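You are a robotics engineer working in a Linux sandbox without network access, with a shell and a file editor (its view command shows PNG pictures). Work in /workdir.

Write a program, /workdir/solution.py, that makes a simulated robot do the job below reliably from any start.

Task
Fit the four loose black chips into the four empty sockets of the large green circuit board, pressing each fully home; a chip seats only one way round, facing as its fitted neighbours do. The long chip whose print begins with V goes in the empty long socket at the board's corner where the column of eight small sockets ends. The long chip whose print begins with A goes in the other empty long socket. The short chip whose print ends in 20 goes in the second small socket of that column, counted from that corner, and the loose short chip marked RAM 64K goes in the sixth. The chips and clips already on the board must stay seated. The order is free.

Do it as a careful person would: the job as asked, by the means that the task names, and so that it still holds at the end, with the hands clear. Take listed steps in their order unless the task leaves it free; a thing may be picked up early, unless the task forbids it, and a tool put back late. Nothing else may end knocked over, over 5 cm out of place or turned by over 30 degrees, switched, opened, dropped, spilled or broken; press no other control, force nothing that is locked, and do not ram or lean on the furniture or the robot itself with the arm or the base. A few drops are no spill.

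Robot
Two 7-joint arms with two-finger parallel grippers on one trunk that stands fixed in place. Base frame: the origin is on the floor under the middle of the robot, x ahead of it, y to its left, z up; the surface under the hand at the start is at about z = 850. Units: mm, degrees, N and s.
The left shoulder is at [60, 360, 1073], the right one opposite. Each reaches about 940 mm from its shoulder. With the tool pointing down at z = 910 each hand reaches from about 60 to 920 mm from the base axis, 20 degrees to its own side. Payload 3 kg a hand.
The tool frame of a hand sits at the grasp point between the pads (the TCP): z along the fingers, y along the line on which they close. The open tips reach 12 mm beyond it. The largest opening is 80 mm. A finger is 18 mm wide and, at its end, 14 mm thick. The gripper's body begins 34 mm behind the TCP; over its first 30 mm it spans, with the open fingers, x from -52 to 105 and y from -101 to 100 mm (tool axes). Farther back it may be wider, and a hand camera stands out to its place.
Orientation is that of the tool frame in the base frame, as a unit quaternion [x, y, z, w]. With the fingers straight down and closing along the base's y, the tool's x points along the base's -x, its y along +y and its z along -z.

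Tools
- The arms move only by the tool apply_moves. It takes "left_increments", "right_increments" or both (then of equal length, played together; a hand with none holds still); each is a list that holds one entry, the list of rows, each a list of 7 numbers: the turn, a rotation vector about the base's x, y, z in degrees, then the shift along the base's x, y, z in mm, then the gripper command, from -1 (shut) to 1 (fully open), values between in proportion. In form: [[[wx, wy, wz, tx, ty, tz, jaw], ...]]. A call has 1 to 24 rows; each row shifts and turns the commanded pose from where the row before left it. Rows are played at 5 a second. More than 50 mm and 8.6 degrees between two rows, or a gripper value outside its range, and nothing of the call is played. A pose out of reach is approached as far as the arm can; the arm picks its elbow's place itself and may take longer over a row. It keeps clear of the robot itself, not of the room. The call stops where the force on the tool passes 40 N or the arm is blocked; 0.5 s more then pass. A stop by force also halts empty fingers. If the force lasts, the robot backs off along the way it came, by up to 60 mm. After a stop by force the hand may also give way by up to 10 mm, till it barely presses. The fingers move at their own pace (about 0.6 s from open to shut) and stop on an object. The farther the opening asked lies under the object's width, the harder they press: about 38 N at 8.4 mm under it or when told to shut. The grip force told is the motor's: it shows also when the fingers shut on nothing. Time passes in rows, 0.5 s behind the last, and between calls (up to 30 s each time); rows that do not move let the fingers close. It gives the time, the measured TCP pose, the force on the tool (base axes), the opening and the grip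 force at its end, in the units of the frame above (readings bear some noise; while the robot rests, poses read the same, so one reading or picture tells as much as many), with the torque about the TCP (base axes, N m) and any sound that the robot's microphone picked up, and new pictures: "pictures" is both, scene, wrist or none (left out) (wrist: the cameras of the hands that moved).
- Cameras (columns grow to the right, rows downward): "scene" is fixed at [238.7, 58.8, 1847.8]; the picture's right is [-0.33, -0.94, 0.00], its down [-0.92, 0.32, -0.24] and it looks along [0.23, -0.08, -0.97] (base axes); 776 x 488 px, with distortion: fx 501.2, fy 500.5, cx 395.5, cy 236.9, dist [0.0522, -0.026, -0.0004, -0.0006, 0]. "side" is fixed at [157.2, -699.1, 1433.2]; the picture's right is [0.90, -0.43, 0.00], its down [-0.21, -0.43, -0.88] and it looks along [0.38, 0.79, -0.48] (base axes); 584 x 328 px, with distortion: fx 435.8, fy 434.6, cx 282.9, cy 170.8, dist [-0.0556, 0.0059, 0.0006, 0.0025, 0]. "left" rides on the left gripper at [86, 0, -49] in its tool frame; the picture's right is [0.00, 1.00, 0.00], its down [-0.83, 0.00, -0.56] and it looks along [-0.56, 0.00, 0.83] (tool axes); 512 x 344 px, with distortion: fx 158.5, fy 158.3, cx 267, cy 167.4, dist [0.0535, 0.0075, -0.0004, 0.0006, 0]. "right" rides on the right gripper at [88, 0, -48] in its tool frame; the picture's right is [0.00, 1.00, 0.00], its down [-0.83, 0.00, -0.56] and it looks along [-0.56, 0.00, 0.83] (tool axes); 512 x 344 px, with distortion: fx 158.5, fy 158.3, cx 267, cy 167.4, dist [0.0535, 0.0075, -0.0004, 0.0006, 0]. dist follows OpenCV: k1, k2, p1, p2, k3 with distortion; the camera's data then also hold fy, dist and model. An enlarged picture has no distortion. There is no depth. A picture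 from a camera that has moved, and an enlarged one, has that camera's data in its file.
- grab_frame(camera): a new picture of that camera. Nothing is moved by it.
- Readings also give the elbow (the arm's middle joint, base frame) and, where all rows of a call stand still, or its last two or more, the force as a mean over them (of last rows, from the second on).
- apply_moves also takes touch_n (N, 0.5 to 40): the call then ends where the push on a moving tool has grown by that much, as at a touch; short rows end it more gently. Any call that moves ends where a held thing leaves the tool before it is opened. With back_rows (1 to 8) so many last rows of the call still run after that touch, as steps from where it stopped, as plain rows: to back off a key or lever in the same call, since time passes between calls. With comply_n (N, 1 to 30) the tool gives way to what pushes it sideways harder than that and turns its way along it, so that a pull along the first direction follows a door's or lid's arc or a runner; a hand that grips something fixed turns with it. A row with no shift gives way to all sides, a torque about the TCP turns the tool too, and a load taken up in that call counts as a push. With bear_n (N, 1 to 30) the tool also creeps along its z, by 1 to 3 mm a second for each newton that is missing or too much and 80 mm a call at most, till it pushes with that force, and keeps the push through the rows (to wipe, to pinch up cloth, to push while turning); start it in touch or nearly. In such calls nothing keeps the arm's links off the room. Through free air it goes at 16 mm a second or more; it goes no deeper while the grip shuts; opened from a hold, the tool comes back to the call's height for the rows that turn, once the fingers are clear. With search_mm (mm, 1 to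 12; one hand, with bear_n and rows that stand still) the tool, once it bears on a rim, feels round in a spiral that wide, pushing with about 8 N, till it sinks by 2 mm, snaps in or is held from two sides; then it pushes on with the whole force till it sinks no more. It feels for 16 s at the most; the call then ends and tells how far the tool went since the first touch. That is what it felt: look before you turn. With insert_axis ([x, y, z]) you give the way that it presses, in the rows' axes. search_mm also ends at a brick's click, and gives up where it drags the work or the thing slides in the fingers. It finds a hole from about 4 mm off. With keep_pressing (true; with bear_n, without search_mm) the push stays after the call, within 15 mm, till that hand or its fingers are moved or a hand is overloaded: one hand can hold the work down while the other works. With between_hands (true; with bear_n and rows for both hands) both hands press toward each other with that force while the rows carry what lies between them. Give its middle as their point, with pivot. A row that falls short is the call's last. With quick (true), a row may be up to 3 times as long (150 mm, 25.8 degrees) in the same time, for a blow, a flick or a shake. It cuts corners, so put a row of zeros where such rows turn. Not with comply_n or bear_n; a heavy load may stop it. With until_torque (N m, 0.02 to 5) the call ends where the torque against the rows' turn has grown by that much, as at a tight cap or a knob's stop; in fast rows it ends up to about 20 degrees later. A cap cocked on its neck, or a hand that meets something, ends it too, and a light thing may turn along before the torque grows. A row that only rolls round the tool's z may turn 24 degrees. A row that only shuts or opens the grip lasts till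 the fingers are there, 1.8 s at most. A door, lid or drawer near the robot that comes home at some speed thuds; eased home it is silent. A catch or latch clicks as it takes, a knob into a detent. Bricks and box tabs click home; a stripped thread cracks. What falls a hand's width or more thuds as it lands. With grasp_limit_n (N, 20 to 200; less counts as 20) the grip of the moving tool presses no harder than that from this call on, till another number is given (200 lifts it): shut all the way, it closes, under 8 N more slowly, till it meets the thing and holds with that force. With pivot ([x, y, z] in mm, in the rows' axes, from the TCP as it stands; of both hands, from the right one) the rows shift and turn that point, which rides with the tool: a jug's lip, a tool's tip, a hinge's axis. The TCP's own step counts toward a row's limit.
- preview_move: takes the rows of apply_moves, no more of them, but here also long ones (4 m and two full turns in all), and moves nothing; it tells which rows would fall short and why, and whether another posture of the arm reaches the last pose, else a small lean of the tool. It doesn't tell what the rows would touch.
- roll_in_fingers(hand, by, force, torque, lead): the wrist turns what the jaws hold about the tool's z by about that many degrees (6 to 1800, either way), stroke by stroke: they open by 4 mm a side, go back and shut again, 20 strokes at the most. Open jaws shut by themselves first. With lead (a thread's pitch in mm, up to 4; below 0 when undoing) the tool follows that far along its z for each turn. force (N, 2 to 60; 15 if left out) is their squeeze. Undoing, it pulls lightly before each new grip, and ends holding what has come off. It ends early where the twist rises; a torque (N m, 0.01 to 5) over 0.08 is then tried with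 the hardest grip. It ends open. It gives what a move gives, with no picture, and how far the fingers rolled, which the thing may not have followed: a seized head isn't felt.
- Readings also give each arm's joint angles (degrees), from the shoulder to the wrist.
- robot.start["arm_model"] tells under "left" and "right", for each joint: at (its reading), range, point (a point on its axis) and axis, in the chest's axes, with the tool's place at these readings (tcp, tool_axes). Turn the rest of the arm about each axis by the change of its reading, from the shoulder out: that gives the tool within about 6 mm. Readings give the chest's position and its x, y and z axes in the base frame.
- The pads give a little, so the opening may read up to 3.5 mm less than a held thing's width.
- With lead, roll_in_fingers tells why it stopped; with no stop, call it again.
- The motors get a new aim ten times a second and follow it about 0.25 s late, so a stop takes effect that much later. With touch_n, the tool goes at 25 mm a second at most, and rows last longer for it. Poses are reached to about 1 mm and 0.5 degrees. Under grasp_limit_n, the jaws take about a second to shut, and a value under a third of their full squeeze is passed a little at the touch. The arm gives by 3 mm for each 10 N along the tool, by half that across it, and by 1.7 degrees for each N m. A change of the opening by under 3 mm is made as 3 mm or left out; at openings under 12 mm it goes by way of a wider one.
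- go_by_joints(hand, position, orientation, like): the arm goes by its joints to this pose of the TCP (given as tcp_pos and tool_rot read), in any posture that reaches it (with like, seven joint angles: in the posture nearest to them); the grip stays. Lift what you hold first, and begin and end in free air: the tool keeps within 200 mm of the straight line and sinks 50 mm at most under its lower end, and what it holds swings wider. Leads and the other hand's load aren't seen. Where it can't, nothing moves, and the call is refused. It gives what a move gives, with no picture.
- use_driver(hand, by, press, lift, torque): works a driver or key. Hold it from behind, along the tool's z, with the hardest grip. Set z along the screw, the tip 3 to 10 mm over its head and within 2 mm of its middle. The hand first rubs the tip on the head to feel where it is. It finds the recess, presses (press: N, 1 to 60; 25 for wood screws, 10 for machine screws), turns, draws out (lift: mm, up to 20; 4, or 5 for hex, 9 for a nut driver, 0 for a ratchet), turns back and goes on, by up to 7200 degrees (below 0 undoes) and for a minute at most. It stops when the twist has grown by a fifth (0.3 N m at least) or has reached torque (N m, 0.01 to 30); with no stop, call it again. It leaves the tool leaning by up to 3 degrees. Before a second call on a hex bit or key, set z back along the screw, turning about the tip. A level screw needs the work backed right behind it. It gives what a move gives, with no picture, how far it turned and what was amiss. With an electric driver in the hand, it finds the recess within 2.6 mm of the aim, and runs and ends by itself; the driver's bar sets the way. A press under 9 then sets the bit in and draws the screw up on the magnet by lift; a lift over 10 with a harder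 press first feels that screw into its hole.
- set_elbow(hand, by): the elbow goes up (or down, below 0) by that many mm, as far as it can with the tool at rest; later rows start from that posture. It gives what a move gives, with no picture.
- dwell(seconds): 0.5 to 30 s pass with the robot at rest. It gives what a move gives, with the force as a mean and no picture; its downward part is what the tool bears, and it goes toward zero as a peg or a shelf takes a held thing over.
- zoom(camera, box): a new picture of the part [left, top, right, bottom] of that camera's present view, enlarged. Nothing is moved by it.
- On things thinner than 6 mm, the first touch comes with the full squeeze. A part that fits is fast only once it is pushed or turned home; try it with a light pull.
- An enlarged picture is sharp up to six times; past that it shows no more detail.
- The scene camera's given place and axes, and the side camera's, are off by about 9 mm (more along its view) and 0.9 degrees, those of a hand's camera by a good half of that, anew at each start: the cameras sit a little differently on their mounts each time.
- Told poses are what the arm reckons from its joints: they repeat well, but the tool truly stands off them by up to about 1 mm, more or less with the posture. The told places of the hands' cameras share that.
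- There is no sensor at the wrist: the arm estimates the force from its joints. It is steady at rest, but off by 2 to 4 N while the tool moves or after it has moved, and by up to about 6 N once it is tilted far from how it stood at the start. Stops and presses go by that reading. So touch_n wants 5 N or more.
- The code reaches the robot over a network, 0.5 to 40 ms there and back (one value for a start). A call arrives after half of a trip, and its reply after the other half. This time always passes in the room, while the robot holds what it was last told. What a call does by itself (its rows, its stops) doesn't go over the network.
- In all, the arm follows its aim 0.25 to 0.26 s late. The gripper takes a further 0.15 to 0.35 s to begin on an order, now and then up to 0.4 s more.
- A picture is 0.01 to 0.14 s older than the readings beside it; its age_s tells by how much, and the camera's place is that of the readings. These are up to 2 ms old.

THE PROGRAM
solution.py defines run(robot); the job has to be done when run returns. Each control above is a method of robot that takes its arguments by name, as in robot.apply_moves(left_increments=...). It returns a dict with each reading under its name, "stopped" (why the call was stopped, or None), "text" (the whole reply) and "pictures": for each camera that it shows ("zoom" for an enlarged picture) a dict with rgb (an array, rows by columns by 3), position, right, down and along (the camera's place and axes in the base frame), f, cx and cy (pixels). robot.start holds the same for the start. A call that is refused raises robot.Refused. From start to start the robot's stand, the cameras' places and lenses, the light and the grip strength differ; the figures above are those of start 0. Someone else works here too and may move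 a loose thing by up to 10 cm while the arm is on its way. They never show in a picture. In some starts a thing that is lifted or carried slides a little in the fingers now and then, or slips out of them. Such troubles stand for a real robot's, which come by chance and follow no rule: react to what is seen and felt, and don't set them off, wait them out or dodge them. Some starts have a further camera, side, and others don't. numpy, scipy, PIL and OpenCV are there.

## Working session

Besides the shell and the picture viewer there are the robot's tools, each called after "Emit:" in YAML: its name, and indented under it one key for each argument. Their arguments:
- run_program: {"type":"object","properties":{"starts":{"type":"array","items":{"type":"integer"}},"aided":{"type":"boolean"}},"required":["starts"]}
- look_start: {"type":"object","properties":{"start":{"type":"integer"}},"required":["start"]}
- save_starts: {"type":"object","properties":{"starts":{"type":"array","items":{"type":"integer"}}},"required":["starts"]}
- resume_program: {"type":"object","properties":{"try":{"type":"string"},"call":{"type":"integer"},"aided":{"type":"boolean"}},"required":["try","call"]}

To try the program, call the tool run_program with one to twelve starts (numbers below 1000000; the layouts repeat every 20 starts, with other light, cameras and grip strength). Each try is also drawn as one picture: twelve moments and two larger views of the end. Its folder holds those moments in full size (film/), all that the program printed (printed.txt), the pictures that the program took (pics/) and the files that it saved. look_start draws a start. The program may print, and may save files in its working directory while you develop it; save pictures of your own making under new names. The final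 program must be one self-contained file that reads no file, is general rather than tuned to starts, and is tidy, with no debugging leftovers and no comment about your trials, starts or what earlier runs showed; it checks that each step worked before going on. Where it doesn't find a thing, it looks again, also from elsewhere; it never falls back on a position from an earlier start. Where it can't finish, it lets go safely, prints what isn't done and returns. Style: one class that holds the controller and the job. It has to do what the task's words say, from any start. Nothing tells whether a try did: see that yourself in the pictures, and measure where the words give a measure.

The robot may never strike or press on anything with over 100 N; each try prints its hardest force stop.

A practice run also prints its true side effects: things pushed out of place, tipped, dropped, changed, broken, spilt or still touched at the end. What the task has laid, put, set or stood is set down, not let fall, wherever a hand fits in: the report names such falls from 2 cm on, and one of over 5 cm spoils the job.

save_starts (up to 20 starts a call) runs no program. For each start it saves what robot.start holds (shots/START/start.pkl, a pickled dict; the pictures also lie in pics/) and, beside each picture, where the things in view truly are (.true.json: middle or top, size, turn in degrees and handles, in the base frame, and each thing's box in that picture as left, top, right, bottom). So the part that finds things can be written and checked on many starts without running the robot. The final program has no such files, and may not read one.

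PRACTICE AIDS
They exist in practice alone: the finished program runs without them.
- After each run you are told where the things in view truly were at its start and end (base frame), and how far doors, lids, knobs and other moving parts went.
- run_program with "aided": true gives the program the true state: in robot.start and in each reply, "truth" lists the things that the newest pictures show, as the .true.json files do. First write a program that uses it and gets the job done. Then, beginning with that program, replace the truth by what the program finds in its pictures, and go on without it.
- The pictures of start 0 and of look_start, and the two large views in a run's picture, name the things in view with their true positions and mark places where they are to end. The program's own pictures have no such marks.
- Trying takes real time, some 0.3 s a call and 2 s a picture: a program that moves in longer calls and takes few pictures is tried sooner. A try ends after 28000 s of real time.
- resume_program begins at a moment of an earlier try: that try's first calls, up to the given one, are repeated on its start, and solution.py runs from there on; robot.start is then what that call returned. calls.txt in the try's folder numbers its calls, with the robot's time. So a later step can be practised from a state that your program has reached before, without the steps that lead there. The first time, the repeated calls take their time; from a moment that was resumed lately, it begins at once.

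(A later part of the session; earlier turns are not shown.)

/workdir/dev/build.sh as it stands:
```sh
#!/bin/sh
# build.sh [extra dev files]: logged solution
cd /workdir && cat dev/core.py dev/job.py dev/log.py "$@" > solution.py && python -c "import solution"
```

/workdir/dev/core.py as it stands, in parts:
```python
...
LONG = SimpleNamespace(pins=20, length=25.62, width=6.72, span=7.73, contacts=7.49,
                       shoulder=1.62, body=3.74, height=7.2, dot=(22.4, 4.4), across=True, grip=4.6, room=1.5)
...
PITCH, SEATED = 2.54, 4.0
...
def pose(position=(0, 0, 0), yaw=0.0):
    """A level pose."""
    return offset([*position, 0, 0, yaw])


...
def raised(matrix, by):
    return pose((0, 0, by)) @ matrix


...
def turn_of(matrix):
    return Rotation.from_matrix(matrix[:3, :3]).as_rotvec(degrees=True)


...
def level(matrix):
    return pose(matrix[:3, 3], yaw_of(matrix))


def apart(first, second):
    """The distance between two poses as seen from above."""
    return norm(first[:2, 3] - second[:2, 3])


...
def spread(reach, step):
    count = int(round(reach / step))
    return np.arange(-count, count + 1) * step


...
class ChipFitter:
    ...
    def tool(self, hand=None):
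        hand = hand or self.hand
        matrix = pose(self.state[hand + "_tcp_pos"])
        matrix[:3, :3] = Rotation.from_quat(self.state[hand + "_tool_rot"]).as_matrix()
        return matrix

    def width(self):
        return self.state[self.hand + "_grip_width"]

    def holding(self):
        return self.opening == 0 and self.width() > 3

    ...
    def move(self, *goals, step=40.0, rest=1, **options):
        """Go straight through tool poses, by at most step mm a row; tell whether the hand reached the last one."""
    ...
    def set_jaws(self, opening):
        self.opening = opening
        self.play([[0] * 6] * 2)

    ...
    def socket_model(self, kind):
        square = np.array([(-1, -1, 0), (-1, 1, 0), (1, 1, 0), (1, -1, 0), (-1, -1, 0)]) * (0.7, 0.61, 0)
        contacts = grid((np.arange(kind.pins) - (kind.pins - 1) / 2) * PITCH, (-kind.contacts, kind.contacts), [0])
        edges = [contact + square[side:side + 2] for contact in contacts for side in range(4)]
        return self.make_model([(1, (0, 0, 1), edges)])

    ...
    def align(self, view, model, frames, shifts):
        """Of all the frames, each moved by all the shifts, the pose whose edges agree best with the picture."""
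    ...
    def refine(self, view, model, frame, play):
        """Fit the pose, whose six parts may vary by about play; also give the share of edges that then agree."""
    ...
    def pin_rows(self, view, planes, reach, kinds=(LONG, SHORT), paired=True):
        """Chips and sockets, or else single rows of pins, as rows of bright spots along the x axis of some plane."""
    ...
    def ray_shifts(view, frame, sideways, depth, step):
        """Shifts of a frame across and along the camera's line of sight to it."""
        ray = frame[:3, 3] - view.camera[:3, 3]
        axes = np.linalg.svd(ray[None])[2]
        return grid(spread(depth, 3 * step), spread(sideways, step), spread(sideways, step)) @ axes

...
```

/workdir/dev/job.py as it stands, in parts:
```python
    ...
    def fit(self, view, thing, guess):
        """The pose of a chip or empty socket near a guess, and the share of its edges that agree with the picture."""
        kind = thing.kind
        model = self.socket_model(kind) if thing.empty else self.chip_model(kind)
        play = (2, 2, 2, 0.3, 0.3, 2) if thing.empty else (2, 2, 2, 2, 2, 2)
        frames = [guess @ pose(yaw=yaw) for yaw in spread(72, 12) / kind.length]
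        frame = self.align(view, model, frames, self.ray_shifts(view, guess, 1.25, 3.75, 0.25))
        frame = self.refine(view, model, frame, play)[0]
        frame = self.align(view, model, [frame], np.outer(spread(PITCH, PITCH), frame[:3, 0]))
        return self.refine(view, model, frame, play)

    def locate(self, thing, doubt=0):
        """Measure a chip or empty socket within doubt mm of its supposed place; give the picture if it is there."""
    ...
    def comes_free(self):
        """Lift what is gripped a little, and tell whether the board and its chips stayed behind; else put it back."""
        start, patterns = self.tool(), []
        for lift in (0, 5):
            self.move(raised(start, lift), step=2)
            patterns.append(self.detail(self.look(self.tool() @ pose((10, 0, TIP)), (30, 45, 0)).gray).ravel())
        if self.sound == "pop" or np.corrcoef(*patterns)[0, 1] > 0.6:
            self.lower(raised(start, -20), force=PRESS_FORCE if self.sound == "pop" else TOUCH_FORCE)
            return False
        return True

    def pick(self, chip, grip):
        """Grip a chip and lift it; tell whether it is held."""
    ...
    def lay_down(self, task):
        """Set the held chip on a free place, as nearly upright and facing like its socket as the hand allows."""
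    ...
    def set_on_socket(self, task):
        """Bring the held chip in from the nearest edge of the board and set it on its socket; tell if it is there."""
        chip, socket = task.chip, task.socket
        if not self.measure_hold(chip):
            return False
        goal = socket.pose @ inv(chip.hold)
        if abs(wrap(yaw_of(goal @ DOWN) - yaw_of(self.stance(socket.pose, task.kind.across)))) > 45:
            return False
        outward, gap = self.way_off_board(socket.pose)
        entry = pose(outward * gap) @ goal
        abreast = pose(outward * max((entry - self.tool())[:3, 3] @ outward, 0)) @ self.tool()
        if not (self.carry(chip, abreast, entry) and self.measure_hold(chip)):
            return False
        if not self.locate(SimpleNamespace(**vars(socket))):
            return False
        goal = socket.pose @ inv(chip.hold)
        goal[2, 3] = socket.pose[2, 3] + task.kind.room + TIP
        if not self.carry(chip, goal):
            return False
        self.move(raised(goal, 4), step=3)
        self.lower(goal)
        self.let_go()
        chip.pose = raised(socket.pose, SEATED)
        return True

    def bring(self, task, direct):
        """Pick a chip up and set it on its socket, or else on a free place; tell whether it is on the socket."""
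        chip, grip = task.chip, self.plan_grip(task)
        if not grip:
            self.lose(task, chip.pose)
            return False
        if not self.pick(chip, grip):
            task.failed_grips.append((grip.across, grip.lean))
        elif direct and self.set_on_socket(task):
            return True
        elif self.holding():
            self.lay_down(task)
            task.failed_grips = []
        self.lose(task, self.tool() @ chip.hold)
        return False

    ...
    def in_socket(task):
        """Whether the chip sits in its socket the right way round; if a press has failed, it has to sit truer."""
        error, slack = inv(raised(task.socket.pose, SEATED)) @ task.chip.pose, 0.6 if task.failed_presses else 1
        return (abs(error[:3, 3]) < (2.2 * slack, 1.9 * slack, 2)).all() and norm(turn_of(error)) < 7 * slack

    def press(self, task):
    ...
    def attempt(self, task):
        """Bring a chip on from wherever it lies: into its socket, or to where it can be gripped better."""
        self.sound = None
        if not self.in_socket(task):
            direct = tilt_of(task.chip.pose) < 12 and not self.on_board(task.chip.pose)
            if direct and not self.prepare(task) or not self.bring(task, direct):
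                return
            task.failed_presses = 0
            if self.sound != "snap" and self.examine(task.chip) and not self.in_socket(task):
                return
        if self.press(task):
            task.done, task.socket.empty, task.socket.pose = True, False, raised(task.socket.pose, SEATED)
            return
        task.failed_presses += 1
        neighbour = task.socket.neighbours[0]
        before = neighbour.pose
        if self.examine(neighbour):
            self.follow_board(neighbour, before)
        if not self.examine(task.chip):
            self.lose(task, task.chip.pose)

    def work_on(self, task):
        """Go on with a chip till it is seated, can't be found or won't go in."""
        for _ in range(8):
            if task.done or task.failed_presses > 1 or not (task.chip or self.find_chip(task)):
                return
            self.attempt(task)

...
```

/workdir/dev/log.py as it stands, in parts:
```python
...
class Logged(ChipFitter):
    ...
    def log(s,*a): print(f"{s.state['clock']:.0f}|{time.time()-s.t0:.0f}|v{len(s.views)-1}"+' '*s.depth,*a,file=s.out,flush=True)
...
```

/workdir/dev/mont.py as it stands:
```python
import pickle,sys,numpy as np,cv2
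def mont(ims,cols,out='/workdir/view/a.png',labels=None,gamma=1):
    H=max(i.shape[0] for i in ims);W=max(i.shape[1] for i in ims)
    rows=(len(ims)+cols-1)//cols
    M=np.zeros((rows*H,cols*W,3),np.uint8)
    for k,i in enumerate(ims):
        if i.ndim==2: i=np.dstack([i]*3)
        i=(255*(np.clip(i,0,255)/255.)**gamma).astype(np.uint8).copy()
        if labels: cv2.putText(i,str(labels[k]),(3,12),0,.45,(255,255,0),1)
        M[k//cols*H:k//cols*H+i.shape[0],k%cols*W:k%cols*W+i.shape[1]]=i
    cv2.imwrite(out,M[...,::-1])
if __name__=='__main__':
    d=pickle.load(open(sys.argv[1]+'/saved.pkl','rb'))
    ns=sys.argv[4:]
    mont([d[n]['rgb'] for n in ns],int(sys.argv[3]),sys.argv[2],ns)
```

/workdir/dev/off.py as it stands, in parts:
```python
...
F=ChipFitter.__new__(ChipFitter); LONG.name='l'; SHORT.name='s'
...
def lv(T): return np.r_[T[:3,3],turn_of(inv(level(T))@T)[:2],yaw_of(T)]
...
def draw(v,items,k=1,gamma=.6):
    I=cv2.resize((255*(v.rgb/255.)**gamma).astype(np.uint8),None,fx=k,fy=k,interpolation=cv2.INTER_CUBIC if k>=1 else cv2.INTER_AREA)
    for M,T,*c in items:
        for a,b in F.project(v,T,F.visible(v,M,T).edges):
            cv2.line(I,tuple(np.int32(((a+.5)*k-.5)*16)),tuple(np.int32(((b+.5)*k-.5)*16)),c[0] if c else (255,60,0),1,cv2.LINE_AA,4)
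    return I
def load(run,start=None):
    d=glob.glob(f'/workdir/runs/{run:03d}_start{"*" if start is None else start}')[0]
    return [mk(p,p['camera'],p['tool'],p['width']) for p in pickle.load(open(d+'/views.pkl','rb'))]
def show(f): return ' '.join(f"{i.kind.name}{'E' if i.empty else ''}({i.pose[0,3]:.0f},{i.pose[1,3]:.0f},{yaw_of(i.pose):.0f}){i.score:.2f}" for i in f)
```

```bash
cd /workdir; cat > /tmp/a.py <<'E'
exec(open('/workdir/dev/off.py').read())
vs=load(15,9); v=vs[11]
T=pose((623.7,50.3,862),88.9)
planes=[T@pose((0,0,0),y) for y in spread(8,2)]
f=F.pin_rows(v,planes,LONG.length+12,[LONG]); print(show(f),[x.pose[:2,3] for x in f])
M=F.socket_model(LONG)
ims=[draw(v,[(M,f[0].pose)],1),draw(vs[18],[(M,pose((621.4,50.4,859.7),89.6))],1)]
print([i.shape for i in ims])
mont(ims,1)
E
python /tmp/a.py
```

```text
lE(622,47,89)0.75 [array([622.05,  47.16])]
[(346, 512, 3), (346, 512, 3)]
```

View /workdir/view/a.png

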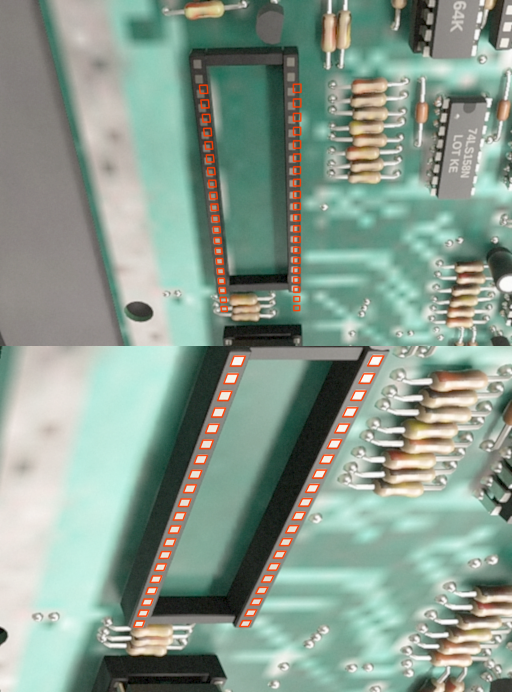

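```bash
cd /workdir; grep -n "def fit" -A16 dev/job_v1.py; cat > /tmp/a.py <<'E'
exec(open('/workdir/dev/off.py').read())
vs=load(15,9); v=vs[11]
T=pose((623.7,50.3,862),88.9)
planes=[T@pose((0,0,0),y) for y in spread(8,2)]
f=F.pin_rows(v,planes,LONG.length+12,[LONG]); guess=f[0].pose
M=F.socket_model(LONG); play=(2,2,2,.3,.3,2)
frames=[guess@pose(yaw=y) for y in spread(72,12)/LONG.length]
fr=F.align(v,M,frames,F.ray_shifts(v,guess,1.25,3.75,.25)); print(lv(fr))
fr,q=F.refine(v,M,fr,play); print(lv(fr),q)
print(lv(F.align(v,M,[fr],np.outer(spread(PITCH,PITCH),fr[:3,0]))))
print(lv(F.align(v,M,[fr],np.outer(spread(4*PITCH,PITCH),fr[:3,0]))))
for k in range(-3,6):
    a,q=F.refine(v,M,fr@pose((k*PITCH,0,0)),play); print(k,lv(a),q)
E
python /tmp/a.py
```

```text
20:    def fit(self, view, thing, guess, leans=((0, 0),)):
21-        """The pose of a chip or empty socket near a guess, and the share of its edges that agree with the picture."""
22-        kind = thing.kind
23-        model = self.socket_model(kind) if thing.empty else self.chip_model(kind)
24-        frames = [guess @ pose(yaw=yaw) @ offset([0, 0, 0, *lean, 0])
25-                  for lean in leans for yaw in spread(72, 12) / kind.length]
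26-        frame = self.align(view, model, frames, self.ray_shifts(view, guess, 1.25, 2.25, 0.25))
27-        play = (2, 2, 2, 0.3, 0.3, 2) if thing.empty else (2, 2, 2, 2, 2, 2)
28-        frame = self.refine(view, model, frame, play)[0]
29-        fits = [self.refine(view, model, frame @ pose((pins * PITCH, 0, 0)), play) for pins in (0, -1, 1)]
30-        return max(fits, key=lambda entry: entry[1])
31-
32-    def locate(self, thing, doubt=0):
33-        """Measure a chip or empty socket within doubt mm of its supposed place; give the picture if it is there."""
34-        kind, sink = thing.kind, 0 if thing.empty else thing.kind.shoulder
35-        view = self.look(thing.pose, (kind.length + doubt + 2, kind.span + doubt + 2, 4))
36-        guesses = [thing.pose]
[621.5   45.66 860.33   0.     0.    90.31]
[621.41  45.49 859.8    0.15   0.28  89.62] 0.9125
[621.43  48.03 859.78   0.15   0.28  89.62]
[621.44  50.57 859.77   0.15   0.28  89.62]
-3 [621.36  37.86 859.8    0.16   0.21  89.64] 0.7625
-2 [621.38  40.4  859.79   0.17   0.21  89.63] 0.8125
-1 [621.39  42.93 859.78   0.18   0.28  89.62] 0.8625
0 [621.41  45.47 859.77   0.18   0.32  89.62] 0.9125
1 [621.42  48.02 859.76   0.17   0.31  89.62] 0.95625
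2 [621.44  50.57 859.76   0.16   0.29  89.62] 1.0
3 [621.46  53.1  859.75   0.15   0.32  89.62] 0.95625
4 [621.48  55.66 859.75   0.15   0.31  89.61] 0.90625
5 [621.49  58.23 859.79   0.09   0.27  89.64] 0.86875
```

```bash
cd /workdir; cat > /tmp/a.py <<'E'
import glob,re,numpy as np
np.set_printoptions(precision=1,suppress=True)
for d in sorted(glob.glob('runs/01[015]_start*')):
    L=open(d+'/log.txt').read().splitlines(); out=[]
    for i,l in enumerate(L):
        if ' hold True' in l and ' fit ' in L[i+1]:
            a,b=[np.array(x.split(),float) for x in re.findall(r'\[([^\]]*)\]',L[i+1])[-2:]]
            out.append(f"{(b-a)[:3]}{L[i+1].split(',')[-1]}")
    print(d[5:],*out)
E
python /tmp/a.py
```

```text
010_start0 [ 0.  -0.2 -0.5]1.00 [-0.2  0.   0.2]1.00 [-0.1  0.1  0.2]0.93 [-0.3 -0.1  0.4]1.00
010_start1 [-0.2  0.1  0.2]1.00 [-0.3 -0.1  0.2]1.00 [-0.5  0.2  0. ]1.00 [-0.1  0.9 -0.2]0.94
011_start10 [-0.2 -0.4 -0.3]1.00 [-0.4  0.1 -0.2]1.00 [-0.3 -0.3  0.1]1.00 [-0.1  0.1  0.1]0.90
011_start11 [-0.2  0.1  0. ]1.00 [0. 0. 0.]1.00 [ 0.  -0.1  0. ]1.00 [-0.1  0.  -0.2]0.94
011_start2 [-0.2 -0.3 -0.2]1.00 [ 0.2 -0.1  0.1]1.00 [-0.1  0.1  0.3]1.00 [ 0.1  0.2 -0.1]0.93
011_start3 [-0.2  0.  -0.3]1.00 [ 0.   0.1 -0.3]0.95 [-0.1  0.   0. ]1.00 [-0.1  0.  -0.2]0.93
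011_start4 [0.1 0.  0. ]1.00 [-0.1  0.  -0.1]1.00 [-0.1  0.2 -0.2]1.00 [-0.2  0.  -0.2]0.91
011_start5 [-0.1  0.2  0.2]1.00 [0.1 0.3 0. ]1.00 [0.1 0.1 0.4]1.00 [0.1 0.2 0.2]1.00 [ 0.  -0.1  0. ]0.93
011_start6 [ 0.3 -0.9  0.7]1.00 [-0.1 -0.1 -0.1]1.00 [ 0.  -0.2  0.1]1.00 [-0.2 -0.2 -0.2]0.94
011_start7 [ 0.3 -0.1 -0.3]1.00 [-0.1  0.4  0.1]0.95 [0.  0.1 0.3]1.00 [-0.3  0.4 -0.1]0.94
011_start8 [ 0.4 -0.1 -0.1]1.00 [ 0.1  0.  -0.2]1.00 [-0.1 -0.1  0. ]1.00 [-0.1  0.6  0.2]0.91
011_start9 [-0.1 -0.1  0.3]1.00 [-0.3 -0.4  0.5]1.00 [-0.3  0.  -0.2]1.00 [-0.2 -0.5  0.1]0.92
015_start3 [-0.5  0.1  0.2]1.00 [-0.1 -0.2 -0.1]0.95 [-0.4  0.2 -0.2]0.92 [ 0.1 -0.2 -0.4]0.93
015_start5 [0.1 0.3 0.3]1.00 [-0.2  0.2  0.4]1.00 [-0.3  0.   0.1]1.00 [-0.1 -0.1  0. ]0.94
015_start9 [ 0.   4.9 -0.1]1.00 [-0.5 -0.4  0.4]1.00 [-0.8  0.   0.2]1.00 [-0.1 -0.6  0.2]0.91
```

```bash
cd /workdir; python - <<'E'
p='dev/job.py'; s=open(p).read()
def rep(a,b):
    global s
    assert s.count(a)==1,(a,s.count(a)); s=s.replace(a,b)
rep("np.outer(spread(PITCH, PITCH), frame[:3, 0])","np.outer(spread(kind.length / 2, PITCH), frame[:3, 0])")
rep('''        if not self.locate(SimpleNamespace(**vars(socket))):
            return False
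''','''        seen = SimpleNamespace(**vars(socket))
        if not self.locate(seen):
            return False
        if apart(seen.pose, socket.pose) > PITCH / 2:
            socket.pose = level(seen.pose)
''')
rep('''        if not self.pick(chip, grip):
            task.failed_grips.append((grip.across, grip.lean))
        elif direct and self.set_on_socket(task):
            return True
        elif self.holding():
            self.lay_down(task)
            task.failed_grips = []
''','''        if self.pick(chip, grip):
            task.failed_grips, task.failed_presses = [], 0
            if direct and self.set_on_socket(task):
                return True
            if self.holding():
                self.lay_down(task)
        else:
            task.failed_grips.append((grip.across, grip.lean))
''')
rep('''        """Whether the chip sits in its socket the right way round; if a press has failed, it has to sit truer."""
        error, slack = inv(raised(task.socket.pose, SEATED)) @ task.chip.pose, 0.6 if task.failed_presses else 1
        return (abs(error[:3, 3]) < (2.2 * slack, 1.9 * slack, 2)).all() and norm(turn_of(error)) < 7 * slack
''','''        """Whether the chip sits in its socket the right way round."""
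        error = inv(raised(task.socket.pose, SEATED)) @ task.chip.pose
        return (abs(error[:3, 3]) < (2.2, 1.9, 2)).all() and norm(turn_of(error)) < 7
''')
rep('''        if not self.in_socket(task):
            direct''','''        if task.failed_presses or not self.in_socket(task):
            direct''')
rep('''            task.failed_presses = 0
            if self.sound''','''            if self.sound''')
rep("task.failed_presses > 1 or","len(task.failed_grips) > 4 or")
open(p,'w').write(s)
E
cat > dev/x6.py <<'E'
class Dev(Logged):
    "forced drops over the board, once a chip"
    def carry(s,chip,*goals,**k):
        t=s.cur
        if not hasattr(s,'rng'): s.rng=np.random.default_rng(int(abs(s.lens['scene']['position'][0])*1000)); s.dropped=set()
        if t.mark not in s.dropped and len(goals)==1 and apart(goals[0],t.socket.pose)<5 and apart(s.tool(),goals[0])>20:
            s.dropped.add(t.mark); rng=s.rng
            aside=(s.tool()-goals[0])[:3,3]*(1,1,0); wild=rng.random()<.5
            at=pose(aside*rng.uniform(0.0,.7)+wild*np.r_[rng.uniform(-5,5,2),0])@goals[0]@pose(yaw=wild*rng.uniform(-20,20))
            super().carry(chip,at); s.log('>> DROP',t.mark,wild,lv(inv(t.socket.pose)@s.tool()@chip.hold))
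            s.set_jaws(s.width()+12); s.move(raised(s.tool(),10)); s.set_jaws(0)
            return False
        return super().carry(chip,*goals,**k)
E
sh dev/build.sh dev/x6.py
```

```text
(no output)
```

Emit:
run_program:
  starts: [0,1,2,9]
  aided: true

```text
start 0: the program ran to its end; ended at 576 s after 442 calls; force stops 0; side effects: none; picture: runs/016_start0/film.png
truly, at the start (base frame, mm): circuit board middle [693.0, -66.0, 865.0], turned -90.0 degrees; sound chip middle [450.0, -50.0, 854.0], turned -90.0 degrees; processor chip middle [622.0, -76.0, 861.0], turned -90.0 degrees; display chip middle [622.0, -13.0, 861.0], turned -90.0 degrees; test key middle [592.0, 280.0, 878.0], slid to -0.0 (shut 0.0, open 2.0); video chip middle [450.0, 50.0, 854.0], turned -90.0 degrees; spare memory chip middle [470.0, 150.0, 853.0], turned -90.0 degrees; red crocodile clip middle [712.0, -8.0, 886.0], turned -90.0 degrees; memory chip tester middle [618.0, 310.0, 872.0], turned -90.0 degrees; block battery middle [670.0, 319.0, 888.0], turned -90.0 degrees; red banana plug middle [566.0, -395.0, 855.0], turned 63.0 degrees; U11 memory chip middle [400.0, 110.0, 853.0], turned -90.0 degrees; silicone work mat middle [738.0, -62.0, 852.0], turned -91.0 degrees; red test probe middle [534.0, -416.0, 856.0], turned -90.0 degrees; U16 memory chip middle [654.0, 86.0, 861.0], turned -90.0 degrees; black banana plug middle [638.0, -395.0, 855.0], turned 82.0 degrees
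truly, at the end (base frame, mm): circuit board middle [694.0, -67.0, 865.0], turned -90.0 degrees; red test probe middle [534.0, -416.0, 856.0], turned -90.0 degrees; windowed chip middle [553.0, 428.0, 859.0], turned -92.0 degrees; red banana plug middle [566.0, -395.0, 855.0], turned 63.0 degrees; chip tray middle [572.0, 450.0, 854.0], turned -90.0 degrees; windowed chip middle [591.0, 428.0, 859.0], turned -87.0 degrees; black test probe middle [606.0, -416.0, 856.0], turned -90.0 degrees; test key middle [592.0, 280.0, 878.0], slid to -0.0 (shut 0.0, open 2.0); memory chip tester middle [618.0, 310.0, 872.0], turned -90.0 degrees; black banana plug middle [638.0, -395.0, 855.0], turned 82.0 degrees; block battery middle [652.0, 386.0, 858.0], turned -6.0 degrees; block battery middle [670.0, 319.0, 888.0], turned -90.0 degrees; flux brush middle [542.0, 650.0, 860.0], turned -86.0 degrees; battery cell middle [495.0, -650.0, 857.0], turned -82.0 degrees; eraser start key middle [732.0, 434.0, 909.0], slid to -0.0 (shut 0.0, open 2.0); brass wool tip cleaner middle [695.0, -422.0, 864.0], turned -90.0 degrees
truly, parts that move: test key slides from 0 (shut) to 2 (open) mm: -0 at the start, -0 to -0 on the way, -0 at the end; tester socket lever turns from 0 (shut) to 85 (open) degrees: 0 at the start, 0 to 0 on the way, 0 at the end; eraser start key slides from 0 (shut) to 2 (open) mm: -0 at the start, -0 to -0 on the way, -0 at the end; eraser timer dial turns from 0 (shut) to 270 (open) degrees: 0 at the start, 0 to 0 on the way, 0 at the end; board power switch turns from 0 (shut) to 22 (open) degrees: -0 at the start, -0 to -0 on the way, -0 at the end; colour trimmer turns from 0 (shut) to 240 (open) degrees: 40 at the start, 40 to 40 on the way, 40 at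 the end; channel switch slides from 0 (shut) to 4 (open) mm: 0 at the start, 0 to 0 on the way, 0 at the end

start 1: the program ran to its end; ended at 863 s after 554 calls; force stops 0; side effects: video chip tipped; picture: runs/016_start1/film.png
truly, at the start (base frame, mm): circuit board middle [643.0, -116.0, 865.0], turned -90.0 degrees; tester socket lever middle [535.0, 290.0, 901.0], turned to 0.0 degrees (shut 0.0, open 85.0); test key middle [542.0, 230.0, 878.0], slid to -0.0 (shut 0.0, open 2.0); block battery middle [620.0, 270.0, 888.0], turned -90.0 degrees; memory chip tester middle [568.0, 260.0, 872.0], turned -90.0 degrees; spare memory chip middle [420.0, 100.0, 853.0], turned -90.0 degrees; colour trimmer middle [583.0, 45.0, 860.0], turned to 40.0 degrees (shut 0.0, open 240.0); block battery middle [602.0, 336.0, 858.0], turned -6.0 degrees; processor chip middle [572.0, -126.0, 861.0], turned -90.0 degrees; U16 memory chip middle [604.0, 36.0, 861.0], turned -90.0 degrees; eraser timer dial middle [674.0, 338.0, 884.0], turned to 0.0 degrees (shut 0.0, open 270.0); U14 memory chip middle [629.0, 36.0, 861.0], turned -90.0 degrees; windowed chip middle [541.0, 378.0, 859.0], turned -87.0 degrees; U13 memory chip middle [642.0, 36.0, 861.0], turned -90.0 degrees; windowed chip middle [503.0, 378.0, 859.0], turned -92.0 degrees; U12 memory chip middle [655.0, 36.0, 861.0], turned -90.0 degrees
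truly, at the end (base frame, mm): circuit board middle [644.0, -116.0, 865.0], turned -90.0 degrees; windowed chip middle [503.0, 378.0, 859.0], turned -92.0 degrees; red test probe middle [484.0, -466.0, 856.0], turned -90.0 degrees; tester socket lever middle [535.0, 290.0, 901.0], turned to 0.0 degrees (shut 0.0, open 85.0); red banana plug middle [516.0, -445.0, 855.0], turned 63.0 degrees; chip tray middle [522.0, 400.0, 854.0], turned -90.0 degrees; windowed chip middle [541.0, 378.0, 859.0], turned -87.0 degrees; black test probe middle [556.0, -466.0, 856.0], turned -90.0 degrees; black banana plug middle [588.0, -445.0, 855.0], turned 82.0 degrees; flux brush middle [492.0, 600.0, 860.0], turned -86.0 degrees; block battery middle [602.0, 336.0, 858.0], turned -6.0 degrees; eraser start key middle [682.0, 384.0, 909.0], slid to -0.0 (shut 0.0, open 2.0); cartridge middle [609.0, 523.0, 860.0], turned -85.0 degrees; test key middle [542.0, 230.0, 878.0], slid to -0.0 (shut 0.0, open 2.0); memory chip tester middle [568.0, 260.0, 872.0], turned -90.0 degrees; block battery middle [620.0, 270.0, 888.0], turned -90.0 degrees
truly, parts that move: tester socket lever turns from 0 (shut) to 85 (open) degrees: 0 at the start, 0 to 0 on the way, 0 at the end; test key slides from 0 (shut) to 2 (open) mm: -0 at the start, -0 to -0 on the way, -0 at the end; colour trimmer turns from 0 (shut) to 240 (open) degrees: 40 at the start, 40 to 40 on the way, 40 at the end; eraser timer dial turns from 0 (shut) to 270 (open) degrees: 0 at the start, 0 to 0 on the way, 0 at the end; eraser start key slides from 0 (shut) to 2 (open) mm: -0 at the start, -0 to -0 on the way, -0 at the end; channel switch slides from 0 (shut) to 4 (open) mm: 0 at the start, 0 to 0 on the way, 0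 at the end; board power switch turns from 0 (shut) to 22 (open) degrees: -0 at the start, -0 to -0 on the way, -0 at the end
Not done: the chip marked "V" is not seated in its socket.

start 2: the program ran to its end; ended at 512 s after 382 calls; force stops 0; side effects: none; picture: runs/016_start2/film.png
truly, at the start (base frame, mm): circuit board middle [693.0, -116.0, 865.0], turned -90.0 degrees; block battery middle [670.0, 269.0, 888.0], turned -90.0 degrees; tester socket lever middle [585.0, 289.0, 901.0], turned to 0.0 degrees (shut 0.0, open 85.0); test key middle [592.0, 230.0, 878.0], slid to -0.0 (shut 0.0, open 2.0); memory chip tester middle [618.0, 260.0, 872.0], turned -90.0 degrees; eraser timer dial middle [724.0, 338.0, 884.0], turned to 0.0 degrees (shut 0.0, open 270.0); eraser start key middle [732.0, 384.0, 909.0], slid to -0.0 (shut 0.0, open 2.0); block battery middle [652.0, 336.0, 858.0], turned -6.0 degrees; colour trimmer middle [633.0, 44.0, 860.0], turned to 40.0 degrees (shut 0.0, open 240.0); U16 memory chip middle [654.0, 36.0, 861.0], turned -90.0 degrees; U14 memory chip middle [679.0, 36.0, 861.0], turned -90.0 degrees; U13 memory chip middle [692.0, 36.0, 861.0], turned -90.0 degrees; processor chip middle [622.0, -126.0, 861.0], turned -90.0 degrees; U12 memory chip middle [705.0, 36.0, 861.0], turned -90.0 degrees; jumper clip middle [811.0, 178.0, 855.0], turned -90.0 degrees; U10 memory chip middle [732.0, 36.0, 861.0], turned -90.0 degrees
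truly, at the end (base frame, mm): circuit board middle [694.0, -117.0, 865.0], turned -90.0 degrees; red test probe middle [534.0, -466.0, 856.0], turned -90.0 degrees; windowed chip middle [553.0, 378.0, 859.0], turned -92.0 degrees; red banana plug middle [566.0, -445.0, 855.0], turned 63.0 degrees; tester socket lever middle [585.0, 289.0, 901.0], turned to 0.0 degrees (shut 0.0, open 85.0); chip tray middle [572.0, 400.0, 854.0], turned -90.0 degrees; windowed chip middle [591.0, 378.0, 859.0], turned -87.0 degrees; black test probe middle [606.0, -466.0, 856.0], turned -90.0 degrees; flux brush middle [542.0, 600.0, 860.0], turned -86.0 degrees; black banana plug middle [638.0, -445.0, 855.0], turned 82.0 degrees; test key middle [592.0, 230.0, 878.0], slid to -0.0 (shut 0.0, open 2.0); block battery middle [652.0, 336.0, 858.0], turned -6.0 degrees; memory chip tester middle [618.0, 260.0, 872.0], turned -90.0 degrees; cartridge middle [659.0, 523.0, 860.0], turned -85.0 degrees; block battery middle [670.0, 269.0, 888.0], turned -90.0 degrees; eraser start key middle [732.0, 384.0, 909.0], slid to -0.0 (shut 0.0, open 2.0)
truly, parts that move: tester socket lever turns from 0 (shut) to 85 (open) degrees: 0 at the start, 0 to 0 on the way, 0 at the end; test key slides from 0 (shut) to 2 (open) mm: -0 at the start, -0 to -0 on the way, -0 at the end; eraser timer dial turns from 0 (shut) to 270 (open) degrees: 0 at the start, 0 to 0 on the way, 0 at the end; eraser start key slides from 0 (shut) to 2 (open) mm: -0 at the start, -0 to -0 on the way, -0 at the end; colour trimmer turns from 0 (shut) to 240 (open) degrees: 40 at the start, 40 to 40 on the way, 40 at the end; channel switch slides from 0 (shut) to 4 (open) mm: 0 at the start, 0 to 0 on the way, 0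 at the end; board power switch turns from 0 (shut) to 22 (open) degrees: -0 at the start, -0 to -0 on the way, -0 at the end

start 9: the program ran to its end; ended at 769 s after 572 calls; force stops 0; side effects: none; picture: runs/016_start9/film.png
truly, at the start (base frame, mm): circuit board middle [693.0, -66.0, 865.0], turned -90.0 degrees; tester socket lever middle [585.0, 339.0, 901.0], turned to 0.0 degrees (shut 0.0, open 85.0); test key middle [592.0, 280.0, 878.0], slid to -0.0 (shut 0.0, open 2.0); spare memory chip middle [470.0, 150.0, 853.0], turned -90.0 degrees; memory chip tester middle [618.0, 310.0, 872.0], turned -90.0 degrees; U11 memory chip middle [400.0, 110.0, 853.0], turned -90.0 degrees; windowed chip middle [553.0, 428.0, 859.0], turned -92.0 degrees; block battery middle [670.0, 319.0, 888.0], turned -90.0 degrees; windowed chip middle [591.0, 428.0, 859.0], turned -87.0 degrees; video chip middle [450.0, 50.0, 854.0], turned -90.0 degrees; chip tray middle [572.0, 450.0, 854.0], turned -90.0 degrees; block battery middle [652.0, 386.0, 858.0], turned -6.0 degrees; processor chip middle [622.0, -76.0, 861.0], turned -90.0 degrees; colour trimmer middle [633.0, 94.0, 860.0], turned to 40.0 degrees (shut 0.0, open 240.0); U16 memory chip middle [654.0, 86.0, 861.0], turned -90.0 degrees; display chip middle [622.0, -13.0, 861.0], turned -90.0 degrees
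truly, at the end (base frame, mm): circuit board middle [695.0, -67.0, 865.0], turned -90.0 degrees; tester socket lever middle [585.0, 339.0, 901.0], turned to 0.0 degrees (shut 0.0, open 85.0); red test probe middle [534.0, -416.0, 856.0], turned -90.0 degrees; windowed chip middle [553.0, 428.0, 859.0], turned -92.0 degrees; red banana plug middle [566.0, -395.0, 855.0], turned 63.0 degrees; chip tray middle [572.0, 450.0, 854.0], turned -90.0 degrees; windowed chip middle [591.0, 428.0, 859.0], turned -87.0 degrees; black test probe middle [606.0, -416.0, 856.0], turned -90.0 degrees; test key middle [592.0, 280.0, 878.0], slid to -0.0 (shut 0.0, open 2.0); black banana plug middle [638.0, -395.0, 855.0], turned 82.0 degrees; memory chip tester middle [618.0, 310.0, 872.0], turned -90.0 degrees; block battery middle [652.0, 386.0, 858.0], turned -6.0 degrees; block battery middle [670.0, 319.0, 888.0], turned -90.0 degrees; flux brush middle [542.0, 650.0, 860.0], turned -86.0 degrees; battery cell middle [495.0, -650.0, 857.0], turned -82.0 degrees; brass wool tip cleaner middle [695.0, -422.0, 864.0], turned -90.0 degrees
truly, parts that move: tester socket lever turns from 0 (shut) to 85 (open) degrees: 0 at the start, 0 to 0 on the way, 0 at the end; test key slides from 0 (shut) to 2 (open) mm: -0 at the start, -0 to -0 on the way, -0 at the end; colour trimmer turns from 0 (shut) to 240 (open) degrees: 40 at the start, 40 to 40 on the way, 40 at the end; eraser timer dial turns from 0 (shut) to 270 (open) degrees: 0 at the start, 0 to 0 on the way, 0 at the end; eraser start key slides from 0 (shut) to 2 (open) mm: -0 at the start, -0 to -0 on the way, -0 at the end; channel switch slides from 0 (shut) to 4 (open) mm: 0 at the start, 0 to 0 on the way, 0 at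 the end; board power switch turns from 0 (shut) to 22 (open) degrees: -0 at the start, -0 to -0 on the way, -0 at the end
```

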